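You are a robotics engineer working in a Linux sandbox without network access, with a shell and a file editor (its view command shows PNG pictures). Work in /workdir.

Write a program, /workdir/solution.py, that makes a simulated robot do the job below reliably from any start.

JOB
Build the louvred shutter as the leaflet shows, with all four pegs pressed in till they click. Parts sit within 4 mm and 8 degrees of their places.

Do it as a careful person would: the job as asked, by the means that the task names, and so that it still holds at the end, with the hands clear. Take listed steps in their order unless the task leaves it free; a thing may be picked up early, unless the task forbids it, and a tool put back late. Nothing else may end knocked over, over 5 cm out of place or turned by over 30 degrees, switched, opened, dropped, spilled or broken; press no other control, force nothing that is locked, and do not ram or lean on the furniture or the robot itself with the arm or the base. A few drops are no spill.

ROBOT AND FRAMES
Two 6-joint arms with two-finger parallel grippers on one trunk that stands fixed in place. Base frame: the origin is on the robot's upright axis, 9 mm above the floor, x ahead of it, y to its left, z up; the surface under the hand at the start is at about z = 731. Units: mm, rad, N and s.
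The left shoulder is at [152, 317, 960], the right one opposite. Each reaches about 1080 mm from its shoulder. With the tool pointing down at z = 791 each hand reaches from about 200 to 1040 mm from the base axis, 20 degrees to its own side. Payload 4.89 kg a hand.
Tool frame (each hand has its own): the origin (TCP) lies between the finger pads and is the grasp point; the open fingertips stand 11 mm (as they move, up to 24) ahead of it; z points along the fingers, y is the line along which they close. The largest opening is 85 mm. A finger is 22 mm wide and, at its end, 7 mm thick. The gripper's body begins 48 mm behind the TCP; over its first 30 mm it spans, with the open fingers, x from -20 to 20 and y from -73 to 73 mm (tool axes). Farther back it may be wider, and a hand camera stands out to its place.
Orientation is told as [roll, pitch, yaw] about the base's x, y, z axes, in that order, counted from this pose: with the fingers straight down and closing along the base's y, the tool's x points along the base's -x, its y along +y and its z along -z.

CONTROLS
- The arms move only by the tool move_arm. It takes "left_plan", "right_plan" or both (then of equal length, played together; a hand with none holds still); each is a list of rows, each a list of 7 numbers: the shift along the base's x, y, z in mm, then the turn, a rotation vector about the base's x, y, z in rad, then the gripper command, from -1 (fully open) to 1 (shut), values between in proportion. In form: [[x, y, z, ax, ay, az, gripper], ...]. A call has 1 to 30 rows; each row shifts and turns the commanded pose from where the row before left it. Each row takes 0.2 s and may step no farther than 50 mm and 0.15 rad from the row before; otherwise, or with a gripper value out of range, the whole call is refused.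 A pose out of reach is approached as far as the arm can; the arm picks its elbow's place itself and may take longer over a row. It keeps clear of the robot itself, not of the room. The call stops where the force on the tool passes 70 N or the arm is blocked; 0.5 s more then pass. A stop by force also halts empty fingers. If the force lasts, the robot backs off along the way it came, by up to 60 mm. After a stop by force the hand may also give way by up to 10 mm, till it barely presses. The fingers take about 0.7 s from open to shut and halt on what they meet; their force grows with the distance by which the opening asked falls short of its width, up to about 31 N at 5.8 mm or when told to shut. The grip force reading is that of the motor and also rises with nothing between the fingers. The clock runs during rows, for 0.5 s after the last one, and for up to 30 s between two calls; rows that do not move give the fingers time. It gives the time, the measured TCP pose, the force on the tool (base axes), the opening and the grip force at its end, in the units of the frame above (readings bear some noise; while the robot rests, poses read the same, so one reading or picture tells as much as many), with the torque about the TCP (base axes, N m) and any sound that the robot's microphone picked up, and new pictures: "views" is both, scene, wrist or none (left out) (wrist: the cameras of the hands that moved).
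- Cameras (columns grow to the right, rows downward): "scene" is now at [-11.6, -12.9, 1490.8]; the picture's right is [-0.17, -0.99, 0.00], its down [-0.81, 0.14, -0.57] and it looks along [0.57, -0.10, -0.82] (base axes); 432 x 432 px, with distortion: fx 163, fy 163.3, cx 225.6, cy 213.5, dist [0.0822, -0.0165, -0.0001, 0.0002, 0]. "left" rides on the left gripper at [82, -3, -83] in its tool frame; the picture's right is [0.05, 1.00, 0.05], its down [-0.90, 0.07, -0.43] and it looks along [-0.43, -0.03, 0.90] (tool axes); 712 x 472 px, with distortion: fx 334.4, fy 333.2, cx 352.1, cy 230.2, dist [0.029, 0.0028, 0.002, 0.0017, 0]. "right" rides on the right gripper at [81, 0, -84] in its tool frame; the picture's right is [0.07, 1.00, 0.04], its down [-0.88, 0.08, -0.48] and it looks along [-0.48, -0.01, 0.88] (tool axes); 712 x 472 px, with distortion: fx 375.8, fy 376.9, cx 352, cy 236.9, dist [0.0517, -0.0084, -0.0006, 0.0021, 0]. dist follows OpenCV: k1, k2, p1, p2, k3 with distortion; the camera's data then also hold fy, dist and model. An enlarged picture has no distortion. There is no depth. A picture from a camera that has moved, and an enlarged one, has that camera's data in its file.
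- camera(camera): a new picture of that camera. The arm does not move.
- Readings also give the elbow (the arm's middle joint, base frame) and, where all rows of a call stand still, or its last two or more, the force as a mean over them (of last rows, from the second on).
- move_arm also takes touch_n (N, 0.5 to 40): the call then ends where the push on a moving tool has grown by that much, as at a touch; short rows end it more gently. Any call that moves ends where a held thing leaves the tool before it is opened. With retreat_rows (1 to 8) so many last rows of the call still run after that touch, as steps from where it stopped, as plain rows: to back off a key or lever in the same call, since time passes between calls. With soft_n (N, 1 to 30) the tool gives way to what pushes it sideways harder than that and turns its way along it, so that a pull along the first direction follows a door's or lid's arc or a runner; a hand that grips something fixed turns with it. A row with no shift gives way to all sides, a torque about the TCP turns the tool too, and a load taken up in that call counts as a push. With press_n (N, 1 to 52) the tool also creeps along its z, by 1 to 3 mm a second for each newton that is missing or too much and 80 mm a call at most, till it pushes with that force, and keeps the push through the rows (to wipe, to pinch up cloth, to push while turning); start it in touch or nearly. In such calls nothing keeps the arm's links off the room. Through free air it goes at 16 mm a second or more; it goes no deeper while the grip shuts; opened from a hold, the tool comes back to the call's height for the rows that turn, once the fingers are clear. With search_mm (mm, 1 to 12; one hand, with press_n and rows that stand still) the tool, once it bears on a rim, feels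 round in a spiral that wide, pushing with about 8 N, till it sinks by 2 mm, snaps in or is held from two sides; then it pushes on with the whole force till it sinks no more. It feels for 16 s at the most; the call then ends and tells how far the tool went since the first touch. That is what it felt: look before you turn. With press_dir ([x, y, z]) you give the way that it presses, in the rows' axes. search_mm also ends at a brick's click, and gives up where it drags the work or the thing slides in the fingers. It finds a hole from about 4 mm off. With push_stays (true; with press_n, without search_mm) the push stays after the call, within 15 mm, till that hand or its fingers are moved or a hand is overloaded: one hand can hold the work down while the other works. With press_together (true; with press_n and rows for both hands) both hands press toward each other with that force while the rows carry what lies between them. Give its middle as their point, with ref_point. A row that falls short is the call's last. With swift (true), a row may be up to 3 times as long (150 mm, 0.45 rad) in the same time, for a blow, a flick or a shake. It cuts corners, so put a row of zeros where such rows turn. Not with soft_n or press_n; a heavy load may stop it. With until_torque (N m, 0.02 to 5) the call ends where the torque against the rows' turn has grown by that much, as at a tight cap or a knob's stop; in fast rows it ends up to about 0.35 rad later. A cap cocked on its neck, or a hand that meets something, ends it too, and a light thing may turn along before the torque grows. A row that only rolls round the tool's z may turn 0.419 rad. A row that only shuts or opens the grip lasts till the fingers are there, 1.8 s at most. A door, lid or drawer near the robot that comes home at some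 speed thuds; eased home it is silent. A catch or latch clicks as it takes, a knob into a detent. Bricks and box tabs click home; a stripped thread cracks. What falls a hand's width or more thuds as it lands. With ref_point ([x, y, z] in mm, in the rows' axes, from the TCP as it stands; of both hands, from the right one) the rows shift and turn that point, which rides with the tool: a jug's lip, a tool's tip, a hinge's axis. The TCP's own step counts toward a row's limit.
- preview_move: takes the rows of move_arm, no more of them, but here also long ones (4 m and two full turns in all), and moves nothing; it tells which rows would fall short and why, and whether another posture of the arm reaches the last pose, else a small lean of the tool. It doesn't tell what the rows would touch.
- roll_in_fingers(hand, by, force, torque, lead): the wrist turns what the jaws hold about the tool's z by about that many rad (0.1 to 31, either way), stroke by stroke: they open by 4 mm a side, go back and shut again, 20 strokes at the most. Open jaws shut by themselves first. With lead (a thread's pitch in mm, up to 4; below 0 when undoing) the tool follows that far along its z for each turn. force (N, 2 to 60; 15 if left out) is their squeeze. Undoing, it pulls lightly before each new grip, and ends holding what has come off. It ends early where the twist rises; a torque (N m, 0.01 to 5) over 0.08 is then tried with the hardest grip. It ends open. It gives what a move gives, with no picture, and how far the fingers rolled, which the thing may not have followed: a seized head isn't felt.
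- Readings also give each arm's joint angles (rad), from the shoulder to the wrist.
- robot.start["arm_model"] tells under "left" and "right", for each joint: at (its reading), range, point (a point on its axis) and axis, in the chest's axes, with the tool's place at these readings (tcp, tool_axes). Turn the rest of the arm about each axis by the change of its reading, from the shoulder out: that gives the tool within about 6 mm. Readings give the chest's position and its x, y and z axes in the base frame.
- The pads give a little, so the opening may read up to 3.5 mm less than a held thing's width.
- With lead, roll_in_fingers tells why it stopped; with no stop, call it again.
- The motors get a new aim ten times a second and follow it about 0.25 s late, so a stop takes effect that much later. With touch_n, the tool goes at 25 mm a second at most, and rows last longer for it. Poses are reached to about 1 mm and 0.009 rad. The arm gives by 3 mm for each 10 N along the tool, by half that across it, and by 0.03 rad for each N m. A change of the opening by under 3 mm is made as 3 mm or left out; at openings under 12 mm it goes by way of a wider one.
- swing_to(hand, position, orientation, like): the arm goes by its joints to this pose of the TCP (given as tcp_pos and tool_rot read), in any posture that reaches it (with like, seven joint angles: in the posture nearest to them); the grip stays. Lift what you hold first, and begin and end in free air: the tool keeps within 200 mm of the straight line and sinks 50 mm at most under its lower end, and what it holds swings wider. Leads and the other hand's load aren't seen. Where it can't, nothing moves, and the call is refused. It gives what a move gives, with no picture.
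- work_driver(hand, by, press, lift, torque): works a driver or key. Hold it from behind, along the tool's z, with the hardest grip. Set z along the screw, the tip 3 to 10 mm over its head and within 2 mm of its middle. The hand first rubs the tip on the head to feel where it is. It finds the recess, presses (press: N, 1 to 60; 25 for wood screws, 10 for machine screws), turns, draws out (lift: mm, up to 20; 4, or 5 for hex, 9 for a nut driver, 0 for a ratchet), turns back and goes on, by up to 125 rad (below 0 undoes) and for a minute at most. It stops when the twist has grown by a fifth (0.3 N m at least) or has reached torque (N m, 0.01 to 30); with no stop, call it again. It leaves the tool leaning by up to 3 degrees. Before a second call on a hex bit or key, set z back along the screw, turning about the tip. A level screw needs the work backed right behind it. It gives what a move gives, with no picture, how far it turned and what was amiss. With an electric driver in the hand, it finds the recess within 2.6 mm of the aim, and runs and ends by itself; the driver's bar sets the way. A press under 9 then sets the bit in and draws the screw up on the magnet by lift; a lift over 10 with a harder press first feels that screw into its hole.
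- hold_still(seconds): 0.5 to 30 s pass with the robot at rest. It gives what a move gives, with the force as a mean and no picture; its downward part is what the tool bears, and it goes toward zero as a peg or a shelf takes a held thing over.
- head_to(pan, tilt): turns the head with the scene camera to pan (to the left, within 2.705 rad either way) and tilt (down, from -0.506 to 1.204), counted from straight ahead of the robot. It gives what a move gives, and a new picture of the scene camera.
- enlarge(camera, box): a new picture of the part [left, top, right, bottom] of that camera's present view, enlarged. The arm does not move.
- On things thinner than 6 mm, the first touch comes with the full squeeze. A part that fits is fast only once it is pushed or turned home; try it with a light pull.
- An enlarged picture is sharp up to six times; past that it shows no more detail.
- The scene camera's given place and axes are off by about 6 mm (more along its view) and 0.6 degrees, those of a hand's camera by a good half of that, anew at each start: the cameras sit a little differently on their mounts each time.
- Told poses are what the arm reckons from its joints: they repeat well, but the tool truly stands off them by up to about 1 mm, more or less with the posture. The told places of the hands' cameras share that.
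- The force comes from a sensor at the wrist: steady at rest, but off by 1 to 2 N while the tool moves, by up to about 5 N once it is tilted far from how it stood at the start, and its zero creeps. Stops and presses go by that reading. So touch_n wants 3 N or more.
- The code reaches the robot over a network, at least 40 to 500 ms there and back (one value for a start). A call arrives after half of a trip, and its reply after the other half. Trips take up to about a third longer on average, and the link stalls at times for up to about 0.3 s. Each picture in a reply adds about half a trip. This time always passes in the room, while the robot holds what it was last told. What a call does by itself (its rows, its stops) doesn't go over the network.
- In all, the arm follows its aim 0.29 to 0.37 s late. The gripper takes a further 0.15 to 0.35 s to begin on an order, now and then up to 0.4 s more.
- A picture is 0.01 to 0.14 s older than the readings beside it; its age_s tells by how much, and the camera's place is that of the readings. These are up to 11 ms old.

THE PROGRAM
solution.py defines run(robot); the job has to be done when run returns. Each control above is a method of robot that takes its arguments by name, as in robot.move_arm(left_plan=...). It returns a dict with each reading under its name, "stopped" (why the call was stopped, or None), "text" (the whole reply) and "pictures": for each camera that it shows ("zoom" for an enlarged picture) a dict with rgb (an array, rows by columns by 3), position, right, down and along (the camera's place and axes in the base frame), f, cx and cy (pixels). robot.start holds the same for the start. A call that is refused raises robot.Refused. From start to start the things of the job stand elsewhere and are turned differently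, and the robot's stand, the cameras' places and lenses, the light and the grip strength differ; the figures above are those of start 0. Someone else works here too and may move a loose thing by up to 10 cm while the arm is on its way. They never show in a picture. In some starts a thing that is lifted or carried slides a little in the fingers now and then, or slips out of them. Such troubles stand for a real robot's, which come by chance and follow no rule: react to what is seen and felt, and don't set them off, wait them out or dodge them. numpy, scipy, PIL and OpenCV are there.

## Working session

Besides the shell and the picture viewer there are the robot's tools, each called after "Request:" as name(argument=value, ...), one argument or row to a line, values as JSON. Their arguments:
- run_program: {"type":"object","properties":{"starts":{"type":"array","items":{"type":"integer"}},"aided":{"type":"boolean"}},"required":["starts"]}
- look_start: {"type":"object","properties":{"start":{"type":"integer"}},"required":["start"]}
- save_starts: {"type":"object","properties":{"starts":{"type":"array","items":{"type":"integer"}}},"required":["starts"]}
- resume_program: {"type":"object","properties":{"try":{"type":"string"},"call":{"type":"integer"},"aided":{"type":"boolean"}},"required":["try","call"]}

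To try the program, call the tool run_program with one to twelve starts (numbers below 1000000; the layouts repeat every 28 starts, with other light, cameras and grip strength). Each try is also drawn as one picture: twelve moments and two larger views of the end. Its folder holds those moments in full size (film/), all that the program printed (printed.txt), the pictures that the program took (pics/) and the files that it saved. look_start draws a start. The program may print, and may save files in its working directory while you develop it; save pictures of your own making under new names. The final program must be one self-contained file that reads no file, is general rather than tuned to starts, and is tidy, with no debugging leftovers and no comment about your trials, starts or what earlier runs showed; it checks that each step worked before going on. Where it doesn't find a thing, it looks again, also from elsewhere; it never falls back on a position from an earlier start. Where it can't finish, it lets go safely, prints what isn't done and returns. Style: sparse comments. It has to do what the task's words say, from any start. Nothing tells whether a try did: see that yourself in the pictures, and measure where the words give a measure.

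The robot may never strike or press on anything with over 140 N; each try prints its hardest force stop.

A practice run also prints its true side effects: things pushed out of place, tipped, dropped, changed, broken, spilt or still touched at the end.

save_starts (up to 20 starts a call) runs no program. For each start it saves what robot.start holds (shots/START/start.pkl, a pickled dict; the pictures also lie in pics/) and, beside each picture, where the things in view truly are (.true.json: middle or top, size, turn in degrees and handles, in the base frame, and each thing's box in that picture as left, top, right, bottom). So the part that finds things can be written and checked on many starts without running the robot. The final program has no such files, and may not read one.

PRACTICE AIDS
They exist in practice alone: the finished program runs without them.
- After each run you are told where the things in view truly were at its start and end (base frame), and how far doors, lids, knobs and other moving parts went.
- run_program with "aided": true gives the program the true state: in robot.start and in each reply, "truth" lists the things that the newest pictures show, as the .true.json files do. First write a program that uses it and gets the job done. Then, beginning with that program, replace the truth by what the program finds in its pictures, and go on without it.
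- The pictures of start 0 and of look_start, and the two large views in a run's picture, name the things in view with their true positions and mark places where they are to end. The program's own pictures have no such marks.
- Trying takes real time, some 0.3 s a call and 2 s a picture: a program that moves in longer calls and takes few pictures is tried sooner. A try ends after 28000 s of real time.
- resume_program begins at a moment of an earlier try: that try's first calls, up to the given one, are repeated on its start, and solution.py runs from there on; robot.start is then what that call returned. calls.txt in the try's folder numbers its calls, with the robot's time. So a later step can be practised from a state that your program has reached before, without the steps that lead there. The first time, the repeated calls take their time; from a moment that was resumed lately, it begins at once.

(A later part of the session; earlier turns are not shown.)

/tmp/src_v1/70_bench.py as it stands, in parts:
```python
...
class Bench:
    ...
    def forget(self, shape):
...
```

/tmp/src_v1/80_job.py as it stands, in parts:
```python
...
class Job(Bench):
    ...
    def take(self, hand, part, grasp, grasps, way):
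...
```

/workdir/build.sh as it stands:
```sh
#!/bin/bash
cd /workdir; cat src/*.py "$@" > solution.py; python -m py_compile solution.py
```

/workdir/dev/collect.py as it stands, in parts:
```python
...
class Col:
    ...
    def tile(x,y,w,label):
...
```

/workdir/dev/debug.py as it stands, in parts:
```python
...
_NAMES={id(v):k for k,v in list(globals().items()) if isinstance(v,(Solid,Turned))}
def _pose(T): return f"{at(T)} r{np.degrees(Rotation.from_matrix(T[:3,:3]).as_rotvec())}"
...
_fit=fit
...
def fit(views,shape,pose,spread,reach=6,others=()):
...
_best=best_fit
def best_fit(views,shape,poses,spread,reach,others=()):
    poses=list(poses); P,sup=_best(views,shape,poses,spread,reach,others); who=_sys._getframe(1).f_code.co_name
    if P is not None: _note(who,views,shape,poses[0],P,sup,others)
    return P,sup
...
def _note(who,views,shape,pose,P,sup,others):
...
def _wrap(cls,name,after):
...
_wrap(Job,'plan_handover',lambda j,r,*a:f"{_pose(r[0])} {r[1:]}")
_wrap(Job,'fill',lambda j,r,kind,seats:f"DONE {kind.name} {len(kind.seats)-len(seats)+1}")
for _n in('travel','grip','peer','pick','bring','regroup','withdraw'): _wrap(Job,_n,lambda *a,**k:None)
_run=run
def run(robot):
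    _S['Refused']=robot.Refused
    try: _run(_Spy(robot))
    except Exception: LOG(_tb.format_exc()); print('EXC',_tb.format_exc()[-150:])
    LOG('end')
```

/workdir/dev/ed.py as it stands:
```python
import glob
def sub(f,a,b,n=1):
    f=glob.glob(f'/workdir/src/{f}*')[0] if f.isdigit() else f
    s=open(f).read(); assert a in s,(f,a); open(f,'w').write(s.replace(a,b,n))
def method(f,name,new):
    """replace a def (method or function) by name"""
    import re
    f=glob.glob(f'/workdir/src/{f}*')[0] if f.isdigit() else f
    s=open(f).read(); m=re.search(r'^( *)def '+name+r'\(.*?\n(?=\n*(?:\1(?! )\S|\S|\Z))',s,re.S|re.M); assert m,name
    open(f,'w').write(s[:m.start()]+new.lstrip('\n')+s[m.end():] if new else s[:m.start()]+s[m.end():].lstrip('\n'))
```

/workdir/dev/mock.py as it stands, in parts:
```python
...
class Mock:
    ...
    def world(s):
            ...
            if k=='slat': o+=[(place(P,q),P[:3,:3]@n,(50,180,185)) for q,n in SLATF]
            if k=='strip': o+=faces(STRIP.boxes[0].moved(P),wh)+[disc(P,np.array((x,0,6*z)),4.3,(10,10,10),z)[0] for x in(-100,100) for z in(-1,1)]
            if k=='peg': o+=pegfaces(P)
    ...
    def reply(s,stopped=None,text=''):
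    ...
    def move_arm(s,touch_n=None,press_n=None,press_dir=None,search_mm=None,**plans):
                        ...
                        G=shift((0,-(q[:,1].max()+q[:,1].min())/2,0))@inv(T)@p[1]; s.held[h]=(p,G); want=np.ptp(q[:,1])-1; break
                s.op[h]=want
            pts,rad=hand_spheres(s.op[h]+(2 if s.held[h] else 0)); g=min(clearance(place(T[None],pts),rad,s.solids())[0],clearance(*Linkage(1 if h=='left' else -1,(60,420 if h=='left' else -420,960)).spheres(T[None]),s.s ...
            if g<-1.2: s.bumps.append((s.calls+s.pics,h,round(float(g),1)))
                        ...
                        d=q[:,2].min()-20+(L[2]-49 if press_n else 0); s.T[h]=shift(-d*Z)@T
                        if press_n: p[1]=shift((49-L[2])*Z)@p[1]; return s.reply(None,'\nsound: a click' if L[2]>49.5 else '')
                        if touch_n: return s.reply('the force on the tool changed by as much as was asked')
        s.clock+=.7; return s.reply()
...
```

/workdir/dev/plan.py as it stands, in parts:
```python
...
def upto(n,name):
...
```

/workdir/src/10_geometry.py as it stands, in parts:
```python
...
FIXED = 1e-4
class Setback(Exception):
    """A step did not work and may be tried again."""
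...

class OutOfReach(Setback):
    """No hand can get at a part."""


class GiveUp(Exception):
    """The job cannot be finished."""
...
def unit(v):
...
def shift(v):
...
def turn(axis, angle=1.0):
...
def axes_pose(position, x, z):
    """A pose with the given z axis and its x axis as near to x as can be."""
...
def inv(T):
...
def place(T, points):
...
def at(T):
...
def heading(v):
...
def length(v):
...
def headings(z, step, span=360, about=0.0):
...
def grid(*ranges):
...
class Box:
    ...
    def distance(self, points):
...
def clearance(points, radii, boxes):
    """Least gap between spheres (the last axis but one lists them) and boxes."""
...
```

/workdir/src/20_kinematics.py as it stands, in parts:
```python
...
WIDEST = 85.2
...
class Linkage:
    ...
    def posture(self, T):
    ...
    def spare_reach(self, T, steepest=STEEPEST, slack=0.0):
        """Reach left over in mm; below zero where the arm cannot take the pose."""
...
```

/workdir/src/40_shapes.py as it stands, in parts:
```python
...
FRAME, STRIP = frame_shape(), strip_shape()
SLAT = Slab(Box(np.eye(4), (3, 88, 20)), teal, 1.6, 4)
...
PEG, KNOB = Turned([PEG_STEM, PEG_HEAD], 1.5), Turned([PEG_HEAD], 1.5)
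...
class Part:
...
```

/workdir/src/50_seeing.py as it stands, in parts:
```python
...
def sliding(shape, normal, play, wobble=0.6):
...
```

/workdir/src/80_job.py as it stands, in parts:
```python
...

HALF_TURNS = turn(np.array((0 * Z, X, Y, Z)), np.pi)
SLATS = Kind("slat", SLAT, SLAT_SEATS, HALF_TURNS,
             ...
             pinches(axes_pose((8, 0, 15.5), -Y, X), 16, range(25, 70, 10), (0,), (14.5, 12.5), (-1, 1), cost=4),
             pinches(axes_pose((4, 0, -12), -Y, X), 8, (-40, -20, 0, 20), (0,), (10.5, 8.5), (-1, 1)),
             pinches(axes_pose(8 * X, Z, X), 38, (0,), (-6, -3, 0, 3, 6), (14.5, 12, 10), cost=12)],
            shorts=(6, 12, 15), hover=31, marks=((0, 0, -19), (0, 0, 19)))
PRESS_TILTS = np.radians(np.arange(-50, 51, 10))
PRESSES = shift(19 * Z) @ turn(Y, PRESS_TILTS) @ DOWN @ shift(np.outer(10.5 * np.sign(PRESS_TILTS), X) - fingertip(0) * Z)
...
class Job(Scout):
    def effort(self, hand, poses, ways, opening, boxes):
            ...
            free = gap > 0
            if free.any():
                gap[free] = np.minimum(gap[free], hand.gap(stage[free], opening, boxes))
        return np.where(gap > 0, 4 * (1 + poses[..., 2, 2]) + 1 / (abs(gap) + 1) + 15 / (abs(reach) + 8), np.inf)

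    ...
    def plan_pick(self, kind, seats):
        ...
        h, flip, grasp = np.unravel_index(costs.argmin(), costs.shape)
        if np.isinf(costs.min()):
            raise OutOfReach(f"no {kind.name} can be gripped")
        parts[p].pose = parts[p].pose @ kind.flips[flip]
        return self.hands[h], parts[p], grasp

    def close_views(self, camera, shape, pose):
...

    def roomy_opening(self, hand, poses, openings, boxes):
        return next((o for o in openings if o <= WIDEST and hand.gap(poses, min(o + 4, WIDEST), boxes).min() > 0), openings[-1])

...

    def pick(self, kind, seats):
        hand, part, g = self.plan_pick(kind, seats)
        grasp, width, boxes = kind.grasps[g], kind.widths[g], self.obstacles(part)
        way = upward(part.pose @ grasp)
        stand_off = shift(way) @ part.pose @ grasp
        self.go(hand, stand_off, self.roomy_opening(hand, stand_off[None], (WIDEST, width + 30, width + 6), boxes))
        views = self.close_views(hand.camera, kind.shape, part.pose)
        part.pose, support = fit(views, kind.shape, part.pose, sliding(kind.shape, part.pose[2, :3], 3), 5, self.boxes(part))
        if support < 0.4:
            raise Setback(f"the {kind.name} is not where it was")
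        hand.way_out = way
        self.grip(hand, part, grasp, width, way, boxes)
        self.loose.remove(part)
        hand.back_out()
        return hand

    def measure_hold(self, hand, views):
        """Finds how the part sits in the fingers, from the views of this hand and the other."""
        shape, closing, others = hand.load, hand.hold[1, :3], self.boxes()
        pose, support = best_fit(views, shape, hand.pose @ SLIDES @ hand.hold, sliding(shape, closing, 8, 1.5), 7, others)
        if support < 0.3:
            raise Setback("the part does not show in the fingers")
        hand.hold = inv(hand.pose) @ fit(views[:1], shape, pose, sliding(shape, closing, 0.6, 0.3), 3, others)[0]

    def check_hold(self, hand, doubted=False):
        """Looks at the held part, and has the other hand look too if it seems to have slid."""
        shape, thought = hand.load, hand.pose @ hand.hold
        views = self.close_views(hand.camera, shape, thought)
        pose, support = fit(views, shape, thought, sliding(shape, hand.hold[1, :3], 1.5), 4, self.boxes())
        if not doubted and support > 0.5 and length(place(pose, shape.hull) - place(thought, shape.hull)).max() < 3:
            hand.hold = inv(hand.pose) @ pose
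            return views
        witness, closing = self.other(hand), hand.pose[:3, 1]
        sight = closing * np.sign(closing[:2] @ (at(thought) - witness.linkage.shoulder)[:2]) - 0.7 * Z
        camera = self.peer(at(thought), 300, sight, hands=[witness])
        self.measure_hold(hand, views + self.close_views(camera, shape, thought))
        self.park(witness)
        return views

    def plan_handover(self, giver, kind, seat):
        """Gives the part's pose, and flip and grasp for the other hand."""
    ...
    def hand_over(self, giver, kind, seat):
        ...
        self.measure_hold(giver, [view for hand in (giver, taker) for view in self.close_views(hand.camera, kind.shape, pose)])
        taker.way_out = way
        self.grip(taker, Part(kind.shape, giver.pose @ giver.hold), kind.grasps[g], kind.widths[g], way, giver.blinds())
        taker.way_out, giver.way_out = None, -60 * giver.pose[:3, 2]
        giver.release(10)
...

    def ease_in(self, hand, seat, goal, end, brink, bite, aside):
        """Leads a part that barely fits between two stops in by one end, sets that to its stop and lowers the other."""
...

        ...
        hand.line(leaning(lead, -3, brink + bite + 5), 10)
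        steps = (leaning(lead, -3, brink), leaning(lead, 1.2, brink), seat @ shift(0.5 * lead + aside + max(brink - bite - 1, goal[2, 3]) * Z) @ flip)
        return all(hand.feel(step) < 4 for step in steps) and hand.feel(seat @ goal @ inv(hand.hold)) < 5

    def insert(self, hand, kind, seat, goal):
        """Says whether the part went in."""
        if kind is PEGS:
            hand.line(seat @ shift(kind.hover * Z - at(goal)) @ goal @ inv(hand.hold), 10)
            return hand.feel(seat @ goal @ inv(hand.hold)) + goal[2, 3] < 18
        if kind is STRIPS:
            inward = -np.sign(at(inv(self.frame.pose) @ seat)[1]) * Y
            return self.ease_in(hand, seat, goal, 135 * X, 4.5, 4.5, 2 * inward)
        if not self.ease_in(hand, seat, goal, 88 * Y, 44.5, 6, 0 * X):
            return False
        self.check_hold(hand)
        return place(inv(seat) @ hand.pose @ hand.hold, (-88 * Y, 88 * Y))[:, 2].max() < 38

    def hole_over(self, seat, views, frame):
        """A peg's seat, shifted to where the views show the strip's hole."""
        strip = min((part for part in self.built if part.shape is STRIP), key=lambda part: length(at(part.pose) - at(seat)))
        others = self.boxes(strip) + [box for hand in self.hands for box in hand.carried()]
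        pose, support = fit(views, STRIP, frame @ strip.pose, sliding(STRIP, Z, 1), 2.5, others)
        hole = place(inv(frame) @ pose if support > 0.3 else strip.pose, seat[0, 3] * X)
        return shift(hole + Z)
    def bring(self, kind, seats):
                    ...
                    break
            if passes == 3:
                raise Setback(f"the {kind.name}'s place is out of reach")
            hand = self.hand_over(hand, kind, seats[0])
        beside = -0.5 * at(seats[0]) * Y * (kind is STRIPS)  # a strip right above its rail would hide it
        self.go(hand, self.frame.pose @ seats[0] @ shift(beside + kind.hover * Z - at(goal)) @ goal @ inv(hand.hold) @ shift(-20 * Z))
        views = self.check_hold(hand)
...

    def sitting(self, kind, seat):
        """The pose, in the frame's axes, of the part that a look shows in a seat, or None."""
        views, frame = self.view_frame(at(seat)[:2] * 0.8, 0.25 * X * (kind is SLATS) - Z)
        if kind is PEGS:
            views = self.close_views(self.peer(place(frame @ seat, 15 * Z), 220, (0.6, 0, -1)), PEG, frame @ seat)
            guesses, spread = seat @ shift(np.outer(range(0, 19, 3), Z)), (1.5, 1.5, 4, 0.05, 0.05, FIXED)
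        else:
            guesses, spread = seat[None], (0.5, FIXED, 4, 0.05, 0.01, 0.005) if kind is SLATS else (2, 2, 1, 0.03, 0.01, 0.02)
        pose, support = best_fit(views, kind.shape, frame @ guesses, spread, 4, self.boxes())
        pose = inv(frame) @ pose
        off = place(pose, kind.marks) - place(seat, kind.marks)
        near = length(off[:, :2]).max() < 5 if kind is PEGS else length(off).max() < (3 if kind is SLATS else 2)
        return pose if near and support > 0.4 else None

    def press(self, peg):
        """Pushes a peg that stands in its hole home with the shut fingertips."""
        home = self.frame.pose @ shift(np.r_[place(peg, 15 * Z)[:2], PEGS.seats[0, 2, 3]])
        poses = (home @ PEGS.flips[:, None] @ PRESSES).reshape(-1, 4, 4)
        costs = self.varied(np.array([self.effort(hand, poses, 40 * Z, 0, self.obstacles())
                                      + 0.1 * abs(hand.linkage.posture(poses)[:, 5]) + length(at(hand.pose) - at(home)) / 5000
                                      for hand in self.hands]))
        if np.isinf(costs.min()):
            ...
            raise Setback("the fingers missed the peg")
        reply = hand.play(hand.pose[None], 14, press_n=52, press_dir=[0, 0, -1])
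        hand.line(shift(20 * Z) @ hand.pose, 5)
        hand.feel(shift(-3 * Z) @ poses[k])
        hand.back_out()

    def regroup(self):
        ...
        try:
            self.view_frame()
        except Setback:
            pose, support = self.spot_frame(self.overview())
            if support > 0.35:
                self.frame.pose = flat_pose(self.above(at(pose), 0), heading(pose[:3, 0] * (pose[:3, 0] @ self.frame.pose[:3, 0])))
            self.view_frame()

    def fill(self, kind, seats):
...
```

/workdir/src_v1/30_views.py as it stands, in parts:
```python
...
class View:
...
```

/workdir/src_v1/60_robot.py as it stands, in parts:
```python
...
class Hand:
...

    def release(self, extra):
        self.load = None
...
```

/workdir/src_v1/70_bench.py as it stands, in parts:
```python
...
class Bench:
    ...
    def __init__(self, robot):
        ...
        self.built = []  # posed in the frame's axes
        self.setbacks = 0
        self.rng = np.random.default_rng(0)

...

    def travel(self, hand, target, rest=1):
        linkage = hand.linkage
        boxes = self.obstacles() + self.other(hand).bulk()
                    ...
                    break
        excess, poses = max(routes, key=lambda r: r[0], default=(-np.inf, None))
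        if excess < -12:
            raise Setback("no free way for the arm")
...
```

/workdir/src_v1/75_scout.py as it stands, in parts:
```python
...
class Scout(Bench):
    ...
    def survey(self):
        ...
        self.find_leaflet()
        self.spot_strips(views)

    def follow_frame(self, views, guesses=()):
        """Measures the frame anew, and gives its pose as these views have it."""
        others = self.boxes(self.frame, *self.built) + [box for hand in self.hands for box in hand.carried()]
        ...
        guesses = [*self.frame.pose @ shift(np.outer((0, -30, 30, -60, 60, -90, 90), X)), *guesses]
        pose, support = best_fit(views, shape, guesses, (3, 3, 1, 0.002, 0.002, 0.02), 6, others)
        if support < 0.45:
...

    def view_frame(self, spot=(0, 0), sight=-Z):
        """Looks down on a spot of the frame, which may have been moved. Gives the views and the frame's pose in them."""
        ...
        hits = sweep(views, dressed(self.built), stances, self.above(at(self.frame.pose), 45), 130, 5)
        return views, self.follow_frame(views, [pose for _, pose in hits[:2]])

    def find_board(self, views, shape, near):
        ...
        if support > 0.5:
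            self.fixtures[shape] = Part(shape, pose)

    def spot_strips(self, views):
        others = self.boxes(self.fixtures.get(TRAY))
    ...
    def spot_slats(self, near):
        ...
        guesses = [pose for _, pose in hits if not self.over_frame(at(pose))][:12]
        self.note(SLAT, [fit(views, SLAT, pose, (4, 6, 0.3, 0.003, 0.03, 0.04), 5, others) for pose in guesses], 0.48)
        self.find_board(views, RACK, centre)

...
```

```bash
cd /workdir && export OMP_NUM_THREADS=1 OPENBLAS_NUM_THREADS=1; python - <<'E'
import sys; sys.path.insert(0,'dev')
from ed import *
sub('10','''class OutOfReach(Setback):
    """No hand can get at a part."""


''','')
sub('80',"""        if np.isinf(costs.min()):
            raise OutOfReach(f"no {kind.name} can be gripped")""","""        if np.isinf(costs.min()):
            rack = self.fixtures.get(RACK)
            if kind is SLATS and rack and rack.boxes()[0].distance(at(parts[p].pose)) < 25:
                self.draw_nearer(rack)
            raise Setback(f"no {kind.name} can be gripped")""")
sub('80',"pinches(axes_pose(8 * X, Z, X), 38,","pinches(axes_pose(8 * X, Z, X), PEG_LENGTH,")
sub('80',"HALF_TURNS = turn","PEG_LENGTH = 38\nHALF_TURNS = turn")
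sub('80',"PRESS_TILTS =","KINDS = SLATS, STRIPS, PEGS\nPRESS_TILTS =")
method('80','roomy_opening','''
    def roomy_opening(self, hand, poses, width, plays, boxes):
        """The widest opening that leaves about as much room outside the fingers as between them."""
        roomy = (play for play in plays if hand.gap(poses, min(width + play + min(play, 6), WIDEST), boxes).min() > 0)
        return min(width + next(roomy, plays[-1]), WIDEST)
''')
method('80','grip','''
    def grip(self, hand, target, width, way, boxes):
        hand.asked = self.roomy_opening(hand, shift(np.outer((0, 0.1, 0.3, 0.6), way)) @ target, width, (18, 12, 8, 6, 4), boxes)
        hand.way_out = way
        for aside in np.outer((0, 0.3, -0.3), min(hand.asked - width, 8) * Y):
            hand.line(shift(0.55 * way) @ target @ shift(aside), 10, 3)
            if hand.feel(target @ shift(aside), 5) < 3.5:
                break
        else:
            raise Setback("the fingers met something")
        if hand.touched:
            hand.line(shift(1.5 * unit(way)) @ hand.pose)
        hand.jaws(0)
        if not -3.5 < hand.opening - width < 2:
            hand.jaws(max(width, hand.opening) + 6)
            raise Setback("the grip missed")
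''')
method('80','pick','''
    def pick(self, kind, seats):
        hand, part, g = self.plan_pick(kind, seats)
        grasp, width, boxes = kind.grasps[g], kind.widths[g], self.obstacles(part)
        way = upward(part.pose @ grasp)
        stand_off = shift(way) @ part.pose @ grasp
        self.go(hand, stand_off, self.roomy_opening(hand, stand_off[None], width, (WIDEST, 30, 10), boxes))
        views = self.close_views(hand.camera, kind.shape, part.pose)
        guesses = [part.pose, *(part.pose @ shift(k * end) for end in kind.shape.ends for k in (9, 18, 27))]
        part.pose, support = best_fit(views, kind.shape, guesses, sliding(kind.shape, part.pose[2, :3], 3), 5, self.boxes(part), 0.6)
        if support < 0.4:
            raise Setback(f"the {kind.name} is not where it was")
        self.grip(hand, part.pose @ grasp, width, way, boxes)
        hand.take(part, width)
        self.loose.remove(part)
        hand.back_out()
        return hand

    def haul(self, part, move):
        """Slides the frame or the rack over the table by one of its rails."""
        for hand in self.laden():
            self.park(hand)
        free = [hand for hand in self.hands if not hand.load]
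        views = [self.peer(self.above(at(part.pose), 50), 300, hands=free).look()]
        if part is self.frame:
            self.follow_frame(views)
        elif not self.find_board(views, RACK, at(part.pose)):
            raise Setback("the rack is not where it was")
        grasps, costs, (width, *_) = HANDLES[part.shape]
        poses = (part.pose @ HALF_TURNS[::3, None] @ grasps).reshape(-1, 4, 4)
        boxes = [box for box in self.obstacles() if 2 * box.half[:2].min() != width]
        costs = np.tile(costs, 2) + [sum(self.effort(hand, shift(k * move) @ poses, 60 * Z, width + 12, boxes * (1 - k)) for k in (0, 1))
                                     for hand in free]
        if np.isinf(costs.min()):
            raise Setback("no rail can be gripped")
        h, k = np.unravel_index(costs.argmin(), costs.shape)
        hand = free[h]
        self.go(hand, shift(60 * Z) @ poses[k], width + 18)
        self.grip(hand, poses[k], width, 60 * Z, boxes)
        start = at(hand.pose)
        hand.feel(shift(move) @ hand.pose, 20)
        move = (at(hand.pose) - start) * (1, 1, 0)
        part.pose, self.hauled[part] = shift(move) @ part.pose, self.hauled.get(part, 0) + move
        hand.jaws(width + 12)
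        hand.back_out()

    def draw_nearer(self, part):
        toward = min((hand.linkage.shoulder - at(part.pose) for hand in self.hands), key=length) * (1, 1, 0)
        moves = turn(Z, (0, 0.3, -0.3, 0.6, -0.6))[:, :3, :3] @ unit(toward) * 40
        rims = place(shift(moves) @ part.pose, part.shape.hull)
        free = clearance(rims, np.zeros(rims.shape[1]), self.boxes(part, *self.loose, *self.built)) > 3
        if free.any() and length(self.hauled.get(part, 0 * X)) < 100:
            self.haul(part, moves[free.argmax()])
''')
sub('80',"""        taker.way_out = way
        self.grip(taker, Part(kind.shape, giver.pose @ giver.hold), kind.grasps[g], kind.widths[g], way, giver.blinds())
""","""        self.grip(taker, giver.pose @ giver.hold @ kind.grasps[g], kind.widths[g], way, giver.blinds())
        taker.take(Part(kind.shape, giver.pose @ giver.hold), kind.widths[g])
""")
sub('80',"""    def ease_in(""",'''    def lay_down(self, hand, seats):
        """Lays a peg that is held by its ends on a bare board, and picks again."""
        for board in self.fixtures.keys() & (RACK, TRAY):
            spot = self.above(at(self.fixtures[board].pose), 18.5)
            lying = shift(spot) @ headings(0, 20, 100, heading(hand.linkage.shoulder - spot)) @ turn(Y, np.pi / 2)
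            poses = (lying[:, None] @ PEGS.flips @ inv(hand.hold)).reshape(-1, 4, 4)
            costs = self.effort(hand, poses, 60 * Z, hand.width + 10, self.obstacles())
            if np.isfinite(costs.min()) and all(length(at(part.pose) - spot) > 55 for part in self.loose):
                self.go(hand, shift(40 * Z) @ poses[costs.argmin()])
                hand.way_out = 60 * Z
                hand.feel(poses[costs.argmin()])
                self.loose.append(Part(PEG, hand.pose @ hand.hold))
                hand.release(10)
                hand.back_out()
                return self.pick(PEGS, seats)
        raise Setback("there is no room to lay the peg down")

    def ease_in(''')
sub('80',"""        steps = (leaning(lead, -3, brink), leaning(lead, 1.2, brink), seat @ shift(0.5 * lead + aside + max(brink - bite - 1, goal[2, 3]) * Z) @ flip)
        return all(hand.feel(step) < 4 for step in steps) and hand.feel(seat @ goal @ inv(hand.hold)) < 5
""","""        level = seat @ shift(0.5 * lead + aside + max(brink - bite - 1, goal[2, 3]) * Z) @ flip
        return hand.feel(leaning(lead, -3, brink), 5) < 4 and hand.feel(leaning(lead, 1.2, brink), 6) < 3 and hand.feel(level, 8) < 4
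""")
method('80','insert','''
    def insert(self, hand, kind, seat, goal):
        """Says whether the part went in far enough to be let go."""
        def lower(force):
            return hand.feel(seat @ goal @ inv(hand.hold), force) + goal[2, 3]

        seat = seat @ shift(np.clip(self.setbacks - 1, 0, 4) * self.rng.uniform(-0.4, 0.4, 3) * (1, 1, 0))
        if kind is PEGS:
            hand.line(seat @ shift(kind.hover * Z - at(goal)) @ goal @ inv(hand.hold), 10)
            return lower(5) < 18
        if kind is STRIPS:
            inward = -np.sign(at(inv(self.frame.pose) @ seat)[1]) * Y
            return self.ease_in(hand, seat, goal, 135 * X, 4.5, 4.5, 2 * inward) and lower(10) < 7
        seat = seat @ shift(-0.7 * X)  # a seated slat leans on one wall of its slot
        if not self.ease_in(hand, seat, goal, 88 * Y, 44.5, 6, 0 * X) or lower(10) > 34:
            return False
        self.check_hold(hand)
        return place(inv(seat) @ hand.pose @ hand.hold, (-88 * Y, 88 * Y))[:, 2].max() < 38
''')
sub('80',"""            if passes == 3:
                raise Setback(f"the {kind.name}'s place is out of reach")
            hand = self.hand_over(hand, kind, seats[0])
""","""            if passes == 3:
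                self.draw_nearer(self.frame)
                raise Setback(f"the {kind.name}'s place is out of reach")
            hand = self.lay_down(hand, seats) if hand.width == PEG_LENGTH else self.hand_over(hand, kind, seats[0])
""")
method('80','sitting','''
    def sitting(self, kind, seat):
        """The pose, in the frame's axes, of the part that a look shows in a seat, or None. A part that lies askew there counts as loose."""
        covered = Part(STRIP, self.frame.pose @ seat).boxes() if kind is STRIPS else []
        views, frame = self.view_frame(at(seat)[:2] * 0.8, 0.25 * X * (kind is SLATS) - Z, covered)
        if kind is PEGS:
            views = self.close_views(self.peer(place(frame @ seat, 15 * Z), 220, (0.6, 0, -1)), PEG, frame @ seat)
            offsets, spread = grid((0,), (0,), range(0, 19, 3)), (1.5, 1.5, 4, 0.05, 0.05, FIXED)
        elif kind is STRIPS:
            offsets, spread = grid((0, -6, 6), (0, -6, 6), (0,)), (2, 2, 1, 0.03, 0.01, 0.02)
        else:
            offsets, spread = grid((0,), (0,), (0,)), (0.5, FIXED, 4, 0.05, 0.01, 0.005)
        pose, support = best_fit(views, kind.shape, frame @ seat @ shift(offsets), spread, 4, self.boxes(), 0.85)
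        if support < 0.55:
            return None
        off = place(inv(frame) @ pose, kind.marks) - place(seat, kind.marks)
        if length(off[:, :2]).max() < 5 if kind is PEGS else length(off).max() < (3 if kind is SLATS else 2):
            return inv(frame) @ pose
        self.loose.append(Part(kind.shape, pose))
        return None
''')
sub('80',"""        reply = hand.play(hand.pose[None], 14, press_n=52, press_dir=[0, 0, -1])
        hand.line(shift(20 * Z) @ hand.pose, 5)
        hand.feel(shift(-3 * Z) @ poses[k])
        hand.back_out()
""","""        clicked = "snap" in str(hand.play(hand.pose[None], 14, press_n=52, press_dir=[0, 0, -1]).get("heard"))
        hand.line(shift(20 * Z) @ hand.pose, 5)
        home = clicked or hand.feel(shift(-3 * Z) @ poses[k]) and hand.touched and hand.pose[2, 3] < poses[k][2, 3] + 2
        hand.back_out()
        if not (clicked or home and self.setbacks):
            raise Setback("the peg did not click")
""")
sub('80',"""            self.view_frame()

    def fill""","""            self.view_frame()
        self.loose = [part for part in self.loose if not self.over_frame(at(part.pose))]
        for strip in [part for part in self.built if part.shape is STRIP]:
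            if all(part.pose[1, 3] * strip.pose[1, 3] < 0 for part in self.built if part.shape is PEG):
                self.built.remove(strip)

    def fill""")
method('80','fill','''
    def open_seats(self, kind):
        taken = [at(part.pose) for part in self.built if part.shape is kind.shape]
        return [seat for seat in kind.seats if all(length(at(seat) - spot) > 10 for spot in taken)]

    def fill(self):
        """Gets a part into the next open seat."""
        if self.setbacks:
            self.regroup()
        kind = next(kind for kind in KINDS if self.open_seats(kind))
        seats, pose = self.open_seats(kind), None
        if not self.laden() and (self.setbacks or len(seats) == len(kind.seats)):
            self.forget(kind.shape)
            pose = self.sitting(kind, seats[0]) if self.setbacks else None
        if pose is None:
            if not self.laden() and self.missing(kind.shape) > 0:
                self.find(kind.shape)
            self.bring(kind, seats)
            pose = self.sitting(kind, seats[0])
        if pose is None:
            raise Setback(f"the {kind.name} does not sit in its place")
        if kind is PEGS:
            self.press(pose)
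        self.built.append(Part(kind.shape, pose if kind is STRIPS else seats[0]))
''')
E
grep -n "for strip in \[part for part in self.built" -B14 -A4 src/80_job.py
```

```text
397-
398-    def regroup(self):
399-        for hand in self.hands:
400-            if not hand.load and hand.asked == 0 and hand.opening > 1:
401-                hand.jaws(hand.opening + 8)
402-            hand.back_out()
403-        try:
404-            self.view_frame()
405-        except Setback:
406-            pose, support = self.spot_frame(self.overview())
407-            if support > 0.35:
408-                self.frame.pose = flat_pose(self.above(at(pose), 0), heading(pose[:3, 0] * (pose[:3, 0] @ self.frame.pose[:3, 0])))
409-            self.view_frame()
410-        self.loose = [part for part in self.loose if not self.over_frame(at(part.pose))]
411:        for strip in [part for part in self.built if part.shape is STRIP]:
412-            if all(part.pose[1, 3] * strip.pose[1, 3] < 0 for part in self.built if part.shape is PEG):
413-                self.built.remove(strip)
414-
415-    def open_seats(self, kind):
```

```bash
cd /workdir && export OMP_NUM_THREADS=1 OPENBLAS_NUM_THREADS=1; python - <<'E'
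import sys; sys.path.insert(0,'dev')
from ed import *
sub('80',"""        self.loose = [part for part in self.loose if not self.over_frame(at(part.pose))]
        for strip in [part for part in self.built if part.shape is STRIP]:
            if all(part.pose[1, 3] * strip.pose[1, 3] < 0 for part in self.built if part.shape is PEG):
                self.built.remove(strip)
""",'''
    def recheck_strips(self):
        """Makes sure that the strips which no peg holds yet still lie in their places."""
        for seat in STRIPS.seats:
            there = [part for part in self.built if abs(part.pose[1, 3] - seat[1, 3]) < 10]
            if len(there) == 1:
                self.built.remove(there[0])
                pose = self.sitting(STRIPS, seat)
                self.built += [] if pose is None else [Part(STRIP, pose)]
''')
sub('80',"""            self.regroup()
        kind = next""","""            self.regroup()
        if self.setbacks and not self.laden():
            self.recheck_strips()
        kind = next""")
sub('80',"""        home = clicked or hand.feel(shift(-3 * Z) @ poses[k]) and hand.touched and hand.pose[2, 3] < poses[k][2, 3] + 2
        hand.back_out()
        if not (clicked or home and self.setbacks):
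            raise Setback("the peg did not click")
""","""        if not clicked and (not self.setbacks or hand.feel(shift(-3 * Z) @ poses[k]) > 6):
            raise Setback("the peg did not click")
        hand.back_out()
""")
sub('80',"""        for hand in self.hands:
            self.park(hand)


def run""","""        for hand in self.hands:
            self.park(hand)

    def put_back(self):
        for part, moved in self.hauled.items():
            if length(moved) > 10:
                self.regroup()
                self.haul(part, -moved)


def run""")
method('80','run','''
def run(robot):
    job = Job(robot)
    try:
        job.persist(job.survey)
        for _ in range(20):
            if any(map(job.open_seats, KINDS)):
                job.persist(job.fill)
        job.persist(job.put_back)
    except GiveUp as reason:
        print(f"Stopped: {reason}.")
    for kind in KINDS:
        if job.open_seats(kind):
            print(f"Not done: {len(job.open_seats(kind))} of the {len(kind.seats)} {kind.name}s.")
    try:
        job.persist(job.withdraw)
    except GiveUp as reason:
        print(f"The hands are not clear: {reason}.")
''')
method('50','best_fit','''
def best_fit(views, shape, poses, spread, reach, others=(), enough=1):
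    best = None, 0.0
    for pose in poses:
        best = max(fit(views, shape, pose, spread, reach, others), best, key=lambda found: found[1])
        if best[1] > enough:
            break
    return best
''')
sub('60',"""    def release(self""","""    def take(self, part, width):
        self.load, self.hold, self.width, self.lost_at = part.shape, inv(self.pose) @ part.pose, width, None
        self.hold[1, 3] = 0

    def release(self""")
sub('70',"        self.setbacks = 0\n","        self.hauled = {}\n        self.setbacks = 0\n")
sub('75',"def follow_frame(self, views, guesses=()):","def follow_frame(self, views, guesses=(), covered=()):")
sub('75',"""+ [box for hand in self.hands for box in hand.carried()]
        shape = dressed""","""+ [box for hand in self.hands for box in hand.carried()] + list(covered)
        shape = dressed""")
sub('75',"(3, 3, 1, 0.002, 0.002, 0.02), 6, others)","(3, 3, 1, 0.002, 0.002, 0.02), 6, others, 0.84)")
sub('75',"def view_frame(self, spot=(0, 0), sight=-Z):","def view_frame(self, spot=(0, 0), sight=-Z, covered=()):")
sub('75',"[pose for _, pose in hits[:2]])","[pose for _, pose in hits[:2]], covered)")
sub('75',"""            self.fixtures[shape] = Part(shape, pose)

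    def spot_strips""","""            self.fixtures.setdefault(shape, Part(shape, pose)).pose = pose
        return support > 0.5

    def spot_strips""")
sub('75',"""        self.note(SLAT, [fit(views, SLAT, pose, (4, 6, 0.3, 0.003, 0.03, 0.04), 5, others) for pose in guesses], 0.48)
""","""        lengthwise, spread = shift(np.outer((0, -9, 9, -18, 18, -27, 27), Y)), (4, 6, 0.3, 0.003, 0.03, 0.04)
        self.note(SLAT, [best_fit(views, SLAT, pose @ lengthwise, spread, 5, others, 0.7) for pose in guesses], 0.52)
""")
method('75','hunt','''
    def stray(self, views, shape, near):
        """The pose of a slat or strip that lies near a place in any way, or None."""
        others = self.boxes()
        known = [box for part in self.parts() if part.shape.colour is shape.colour for box in part.boxes()]
        guesses = fill_silhouettes(views, shape, self.above(near, 0), known, others, self.rng)
        flat = turn(Y, np.pi / 2 * (shape is SLAT))
        for height, view in itertools.product((6, 26, 48), views[::2]):
            hits = sweep([view], shape, headings(self.table + height, 3, 180) @ flat, self.above(near, height), 150, 4, 300, 25, others)
            guesses += [pose for _, pose in hits[:1]]
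        found = sorted((fit(views, shape, pose, (5, 5, 5, 0.1, 0.1, 0.1), 9, others) for pose in guesses), key=lambda f: -f[1])
        for pose, support in found:
            hull = place(pose, shape.hull)
            if support > 0.4 and np.mean([view.sees(hull, others) for view in views]) > 0.25 \\
                    and clearance(hull[None], np.zeros(len(hull)), self.obstacles())[0] > (-14 if shape is SLAT else -3):
                return pose
        return None

    def hunt(self, shape, near):
        sights = np.array(((0.6, 0, -1), (0, 0.5, -1), (0, 0, -1), (0, -0.5, -1), (-0.65, 0, -1))) @ self.frame.pose[:3, :3].T
        views = [self.peer(self.above(near, 60), 290, sight).look() for sight in sights]
        while self.missing(shape) > 0 and (pose := self.stray(views, shape, near)) is not None:
            self.loose.append(Part(shape, pose))
''')
method('75','find','''
    def forget(self, shape):
        self.loose = [part for part in self.loose if part.shape is not shape]

    def find(self, shape):
        {SLAT: self.find_slats, STRIP: self.find_strips, PEG: self.find_pegs}[shape]()
''')
sub('75',"""        self.spot_strips(views)
        spotted = self.of_kind(STRIP)
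        self.loose = [part for part in self.loose if part not in spotted]
""","""        count = len(self.loose)
        self.spot_strips(views)
        self.loose, spotted = self.loose[:count], self.loose[count:]
""")
sub('dev/debug.py',"def best_fit(views,shape,poses,spread,reach,others=()):","def best_fit(views,shape,poses,spread,reach,others=(),*a):")
sub('dev/debug.py',"_best(views,shape,poses,spread,reach,others)","_best(views,shape,poses,spread,reach,others,*a)")
sub('dev/debug.py',"    if P is not None: _note","    if P is not None and who in _WHO and who!='spot_slats': _note")
sub('dev/debug.py',"for _n in(","""_wrap(Job,'haul',lambda j,r,p,m:f"{_NAMES[id(p.shape)]} {m} -> {j.hauled[p]}")
def _stray(j,r,views,shape,near):
    P=r if r is not None else shift(j.above(near,0)); _note('stray',views,shape,shift(j.above(near,0)),P,_fit(views,shape,P,np.full(6,1e-3),1.2,j.boxes())[1],j.boxes()); return 'none' if r is None else _pose(r)
_wrap(Job,'stray',_stray)
for _n in(""")
sub('dev/mock.py',"return s.reply(None,'\\nsound: a click' if L[2]>49.5 else '')","return s.reply()|dict(heard='snap' if L[2]>49.5 else None)")
sub('dev/plan.py',"                    _,f,g=","                    if hand.width==38: s+='L'; g=0; continue\n                    _,f,g=")
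E
python -V; cat > /tmp/a.py <<'E'
import sys; sys.path.insert(0,'/workdir/dev')
from plan import *
j,kind=upto(6,'peg'); p=j.loose[2]; print(inv(j.frame.pose)@p.pose); c=j.taking(j.hands[1],kind,p); print({w:c[:,kind.widths==w].min() for w in set(kind.widths)})
E
python /tmp/a.py; python dev/plan.py peg 6
```

```text
Python 3.13.15
[[ -0.     0.92  -0.4   72.25]
 [  0.     0.4    0.92 177.51]
 [  1.     0.    -0.     7.89]
 [  0.     0.     0.     1.  ]]
{np.int64(16): np.float64(inf), np.int64(8): np.float64(inf), np.int64(38): np.float64(inf)}
6 r10g0.7>10 r48g0.4>55 r0g1.6>0 FAIL no peg can be gripped 14s
```

```bash
cd /workdir && export OMP_NUM_THREADS=1 OPENBLAS_NUM_THREADS=1; cat > /tmp/a.py <<'E'
import sys; sys.path.insert(0,'/workdir/dev')
from plan import *
j,kind=upto(6,'peg'); p=j.loose[2]; print(at(inv(j.fixtures[LEAFLET].pose)@p.pose),at(p.pose),p.pose[:3,2])
T=(p.pose@kind.flips[:,None]@kind.grasps); 
for h in j.hands:
  for w in set(kind.widths):
    P=T[:,kind.widths==w].reshape(-1,4,4); r=h.linkage.spare_reach(P); t=h.gap(P,w+4,j.obstacles()[-1:]); ok=(r>0)&(t>0); P=P[ok]
    if ok.any():
        a=h.gap(P,w+4,j.boxes(p,j.fixtures[LEAFLET])); b=h.gap(P,w+4,j.fixtures[LEAFLET].boxes()); i=np.minimum(a,b).argmax(); print(h.name,w,ok.sum(),a[i],b[i],r[ok][i],P[i,:3,2],h.linkage.spare_reach(shift(upward(P[i]))@P[i]))
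E
python /tmp/a.py
```

```text
[ -51.18 -112.66    5.85] [998.15 -27.86 748.89] [ 0.75  0.66 -0.  ]
left 38 3 -7.961518788662845 22.65435468278926 17.901140978741296 [ 0.47 -0.53 -0.71] 21.958023366212387
right 8 10 -2.652397536656924 45.45847680159193 36.235399658156894 [ 0.35  0.57 -0.74] 31.994891538488332
```

```bash
cd /workdir && export OMP_NUM_THREADS=1 OPENBLAS_NUM_THREADS=1; python - <<'E'
import sys; sys.path.insert(0,'dev')
from ed import *
sub('80',"8, (-40, -20, 0, 20), (0,)","8, range(-48, 25, 8), (0,)")
E
python dev/plan.py peg 2>/dev/null | sort -n | cut -c1-90; cat > /tmp/b.py <<'E'
import sys; sys.path.insert(0,'/workdir/dev')
from plan import *
import collections
C=collections.Counter()
for n in (0,9,18):
  j,kind=upto(n,'slat'); j.setbacks=8
  for h in j.hands:
    def play(poses,rest=0,h=h): h.pose=poses[-1]; return dict(stopped=None)
    h.play=play; j.park(h)
  for h in j.hands:
    for i in range(25):
        h.load,h.hold,h.width,h.opening=SLAT,inv(kind.grasps[j.rng.integers(210)]),6,6
        u0=h.linkage.posture(h.pose)
        try: j.peer(at(j.frame.pose)+j.rng.normal(0,(60,100,0))+70*Z,255,j.rng.normal(0,(.3,.3,0))-Z); C['ok']+=1
        except Setback as e: C[str(e)]+=1; print(n,h.name,e,u0)
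    h.load=None
print(C)
E
python /tmp/b.py
```

```text
0 r0g1.6>0 r9g1.2H>20 r0g1.6>0 r30g0.9>60 20s
1 r30g2.9>30 l40g2.8>50 r10g2.7>10 r32g-0.9H>30 13s
2 l0g2.6>0 l7g3.4H>30 l10g2.7>10 r41g1.0>50 15s
3 l0g2.6>0 l0g2.6>0 r56g2.6>35 r25g1.8H>20 19s
4 r10g3.7>10 r8g1.1H>50 r0g2.6>0 r25g0.4>65 18s
5 r0g2.6>0 r35g1.9>55 r0g2.6>0 r42g1.8>50 15s
6 r10g0.7>10 r24g1.2H>20 r0g1.6>0 r48g0.4>55 17s
7 r36g1.8>55 r25g0.5>65 r10g1.7>10 r10g1.7>10 17s
8 r10g2.5>10 r1g1.1L>50 r10g3.6>10 r55g3.0>35 15s
9 r10g2.4>10 r40g-0.9>50 r0g1.6>0 r36g1.4>55 12s
10 r10g1.7>10 r17g0.6H>20 r0g1.6>0 r24g1.4>65 16s
11 r34g1.7>55 r0g1.6>0 r19g1.1H>20 r10g1.7>10 22s
13 r10g1.7>10 r10g4.2>10 r56g3.1>35 r46g1.3>45 14s
14 r10g2.7>10 r16g2.8H>20 r0g2.6>0 r47g0.5>45 13s
15 l0g1.6>0 r16g0.4H>20 l0g1.6>0 l49g-0.8H>30 19s
16 l10g2.4>10 r30g2.2L>50 l0g1.6>0 r51g2.0>40 17s
17 r9g0.3H>20 l0g1.6>0 l25g2.3>65 l0g1.6>0 19s
18 r0g1.6>nan r0g1.6>nan r58g1.2>35 r45g2.4>45 15s
19 r10g3.5>10 r45g2.2>45 r0g2.6>0 r51g1.4>65 14s
20 r0g2.6>0 r10g2.7>10 r45g2.1>45 r39g1.7>50 16s
21 r10g1.7>10 r17g2.2H>20 r0g2.6>0 r29g1.1>65 14s
22 r0g2.6>0 r8g1.5H>20 r0g2.6>0 r56g2.4>35 19s
23 r10g2.3>10 r54g3.5>35 r0g1.6>0 r65g0.7>25 14s
24 r10g3.5>10 r22g0.7H>10 r0g1.6>0 r29g0.4H>20 21s
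25 r0g1.6>0 r40g1.6>50 r0g1.6>0 r40g1.0>50 12s
27 l0g1.6>0 l10g1.7>10 r46g1.3>45 r39g1.9>50 13s
Counter({'ok': 150})
```

```bash
cd /workdir && export OMP_NUM_THREADS=1 OPENBLAS_NUM_THREADS=1; grep -B4 -A2 "no free way" runs/014_start0/log.txt | cut -c1-150
```

```text
[158 366s r507] feel left [  5.3  16.9 -26. ] F[ 1.3  2.8 -2.4] load [-86.5  -1.1  51.6]
[158 366s r507] SETBACK bring the slat did not go in
[161 373s r519]   fit follow_frame WORK 0.74 d [ 0.5 -0.7  1.3] r[-0.   0.   0.1] 
[162 373s r520]   fit check_hold SLAT 0.80 d [0.  0.1 0.1] r[-0.  -0.3  0.1] true [ 0.9  1.1 -0.2]
[162 373s r520] SETBACK travel no free way for the arm
[164 376s r524]   fit follow_frame WORK 0.76 d [ 0.2 -0.3  1.2] r[-0.  0. -0.] 
[165 376s r526]   fit check_hold SLAT 0.80 d [-0.3  0.2  0. ] r[ 0.1 -0.2  0. ] true [1.4 0.5 0.5]
[165 376s r526] SETBACK travel no free way for the arm
[167 387s r539]   ! left stopped in row 12 (left hand): touch  F [0.3, -0.2, 0.2] op 6.1
[167 387s r539] feel left [ -0.5  -0.7 -68.5] F[ 0.3 -0.2  0.2] load [-26.7  -5.8  46.9]
```

```bash
cd /workdir && export OMP_NUM_THREADS=1 OPENBLAS_NUM_THREADS=1; python - <<'E'
import sys; sys.path.insert(0,'dev')
from ed import *
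sub('70',"""    def travel(self, hand, target, rest=1):
        linkage""",'''    def way_to(self, hand, target):
        """The room to spare on the lowest free way to a pose, and the poses along it."""
        linkage''')
sub('70',"""        excess, poses = max(routes, key=lambda r: r[0], default=(-np.inf, None))
""","""        return max(routes, key=lambda r: r[0], default=(-np.inf, None))

    def travel(self, hand, target, rest=1):
        excess, poses = self.way_to(hand, target)
""")
sub('70',"""            if free.any():
                return costs[best[free.argmax()]], poses[best[free.argmax()]]
""","""            for k in best[free][:24:6]:
                if np.isinf(costs[k]) or not staying or self.way_to(hand, poses[k])[0] > -5:
                    return costs[k], poses[k]
""")
sub('80',"""        camera = self.peer(at(thought), 300, sight, hands=[witness])
        self.measure_hold(hand, views + self.close_views(camera, shape, thought))
""","""        try:
            second = self.close_views(self.peer(at(thought), 300, sight, hands=[witness]), shape, thought)
        except OutOfSight:
            second = [self.scene.zoom(at(thought), 150)]
        self.measure_hold(hand, views + second)
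""")
E
./build.sh dev/debug.py; python dev/mock.py 8 15 18 6; grep -h "SETBACK\|haul\|Error" /tmp/mock/{8,15,18,6}/log.txt | cut -c1-150 | head -30
```

```text
EXC  "/workdir/solution.py", line 1806, in g
    t=after(self,r,*a,**k)
TypeError: <lambda>() missing 2 required positional arguments: 'kind' and 'seats'

8 (1, 0, 0) 31c 31p 21s  
EXC  "/workdir/solution.py", line 1806, in g
    t=after(self,r,*a,**k)
TypeError: <lambda>() missing 2 required positional arguments: 'kind' and 'seats'

15 (1, 0, 0) 30c 31p 21s  
EXC  "/workdir/solution.py", line 1806, in g
    t=after(self,r,*a,**k)
TypeError: <lambda>() missing 2 required positional arguments: 'kind' and 'seats'

18 (1, 0, 0) 32c 31p 19s  
EXC  "/workdir/solution.py", line 1806, in g
    t=after(self,r,*a,**k)
TypeError: <lambda>() missing 2 required positional arguments: 'kind' and 'seats'

6 (1, 0, 0) 30c 31p 21s  
TypeError: <lambda>() missing 2 required positional arguments: 'kind' and 'seats'
TypeError: <lambda>() missing 2 required positional arguments: 'kind' and 'seats'
TypeError: <lambda>() missing 2 required positional arguments: 'kind' and 'seats'
TypeError: <lambda>() missing 2 required positional arguments: 'kind' and 'seats'
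```

```bash
cd /workdir && export OMP_NUM_THREADS=1 OPENBLAS_NUM_THREADS=1; python - <<'E'
import sys; sys.path.insert(0,'dev')
from ed import *
sub('dev/debug.py','''lambda j,r,kind,seats:f"DONE {kind.name} {len(kind.seats)-len(seats)+1}"''','''lambda j,r:f"DONE {len(j.built)}"''')
sub('dev/mock.py',"                s.op[h]=want\n","""                for nm,sh,w in(('rack',RACK,12),('F',FRAME,24)):
                    if not s.held[h] and want<w and any(2*b.half[:2].min()==w and b.moved(getattr(s,nm)).distance(place(T,20*Z)-r[:3])<0 for b in sh.boxes):
                        want=w
                        for p in s.parts:
                            if (abs(at(inv(getattr(s,nm))@p[1])[:2])<(140,105)).all(): p[1]=shift(r[:3]*(1,1,0))@p[1]
                        setattr(s,nm,shift(r[:3]*(1,1,0))@getattr(s,nm))
                s.op[h]=want
""")
E
./build.sh dev/debug.py; python dev/mock.py 8 15 18 6; grep -h "SETBACK\|haul\|Error" /tmp/mock/{8,15,18,6}/log.txt | cut -c1-150 | head -30
```

```text
15 (8, 2, 4) 307c 141p 106s 2 
Stopped: the strip does not sit in its place.
Not done: 2 of the 2 strips.
Not done: 4 of the 4 pegs.
18 (8, 1, 0) 417c 227p 233s 11 [(372, 'right', -1.2), (373, 'right', -1.3), (373, 'right', -1.5)]
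Stopped: the strip does not sit in its place.
Not done: 2 of the 2 strips.
Not done: 4 of the 4 pegs.
8 (8, 1, 0) 414c 270p 350s 10 [(262, 'right', -1.6), (263, 'right', -1.5), (263, 'right', -1.4)]
Still running in the background as job /tmp/bash_jobs.1000/f266203795d9 (pid 5435).
```

```bash
cd /workdir && pkill -f mock.py; grep -h "SETBACK\|haul" /tmp/mock/15/log.txt | cut -c1-150; grep -h "SETBACK" /tmp/mock/18/log.txt | head -2; grep -h "sitting STRIP" /tmp/mock/{8,15,18,6}/log.txt | cut -c1-100 | awk 'NR%6==1'
```

```text
[178 325s r41] haul RACK [-38.3 -11.5   0. ] -> [-38. -11.   0.]
[178 325s r41] SETBACK plan_pick no slat can be gripped
[217 387s r49] haul RACK [-38.4 -11.3   0. ] -> [-76. -22.   0.]
[217 387s r49] SETBACK plan_pick no slat can be gripped
[446 757s r106] haul RACK [76. 22. -0.] -> [0. 0. 0.]
[262 500s r47] SETBACK bring the slat's place is out of reach
[338 643s r64] SETBACK fill the strip does not sit in its place
[228 362s r49]   fit sitting STRIP 0.54 d [ 0.4 -0.1  0.3] r[-0.1  0.2 -0. ] 
[385 601s r143]   fit sitting STRIP 0.53 d [0.2 0.1 0.4] r[ 0.1 -0.   0. ] 
[563 870s r266]   fit sitting STRIP 0.51 d [ 0.2 -0.2  0.5] r[-0.4  0.3 -0. ] 
[297 504s r64]   fit sitting STRIP 0.59 d [ 0.  -0.1  0.2] r[-0.2 -0.   0. ] 
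[429 781s r107]   fit sitting STRIP 0.53 d [0.2 0.1 0.3] r[ 0. -0.  0.] 
[541 931s r171]   fit sitting STRIP 0.53 d [0.1 0.3 0.2] r[ 0.1  0.  -0. ] 
[230 360s r51]   fit sitting STRIP 0.52 d [ 0.1 -0.3  0.4] r[-0.2  0.  -0. ] 
[352 537s r117]   fit sitting STRIP 0.49 d [ 0.2 -0.4  0.8] r[-0.4  0.3 -0. ] 
[540 847s r225]   fit sitting STRIP 0.53 d [-0.1 -0.1  0.3] r[ 0.1  0.  -0. ] 
```

```bash
cd /workdir && sed -i "s/faces(STRIP.boxes\[0\].moved(P),wh)/faces(STRIP.boxes[0].moved(P),(275,272,265))/" dev/mock.py; ./build.sh dev/debug.py
```

```text
(no output)
```

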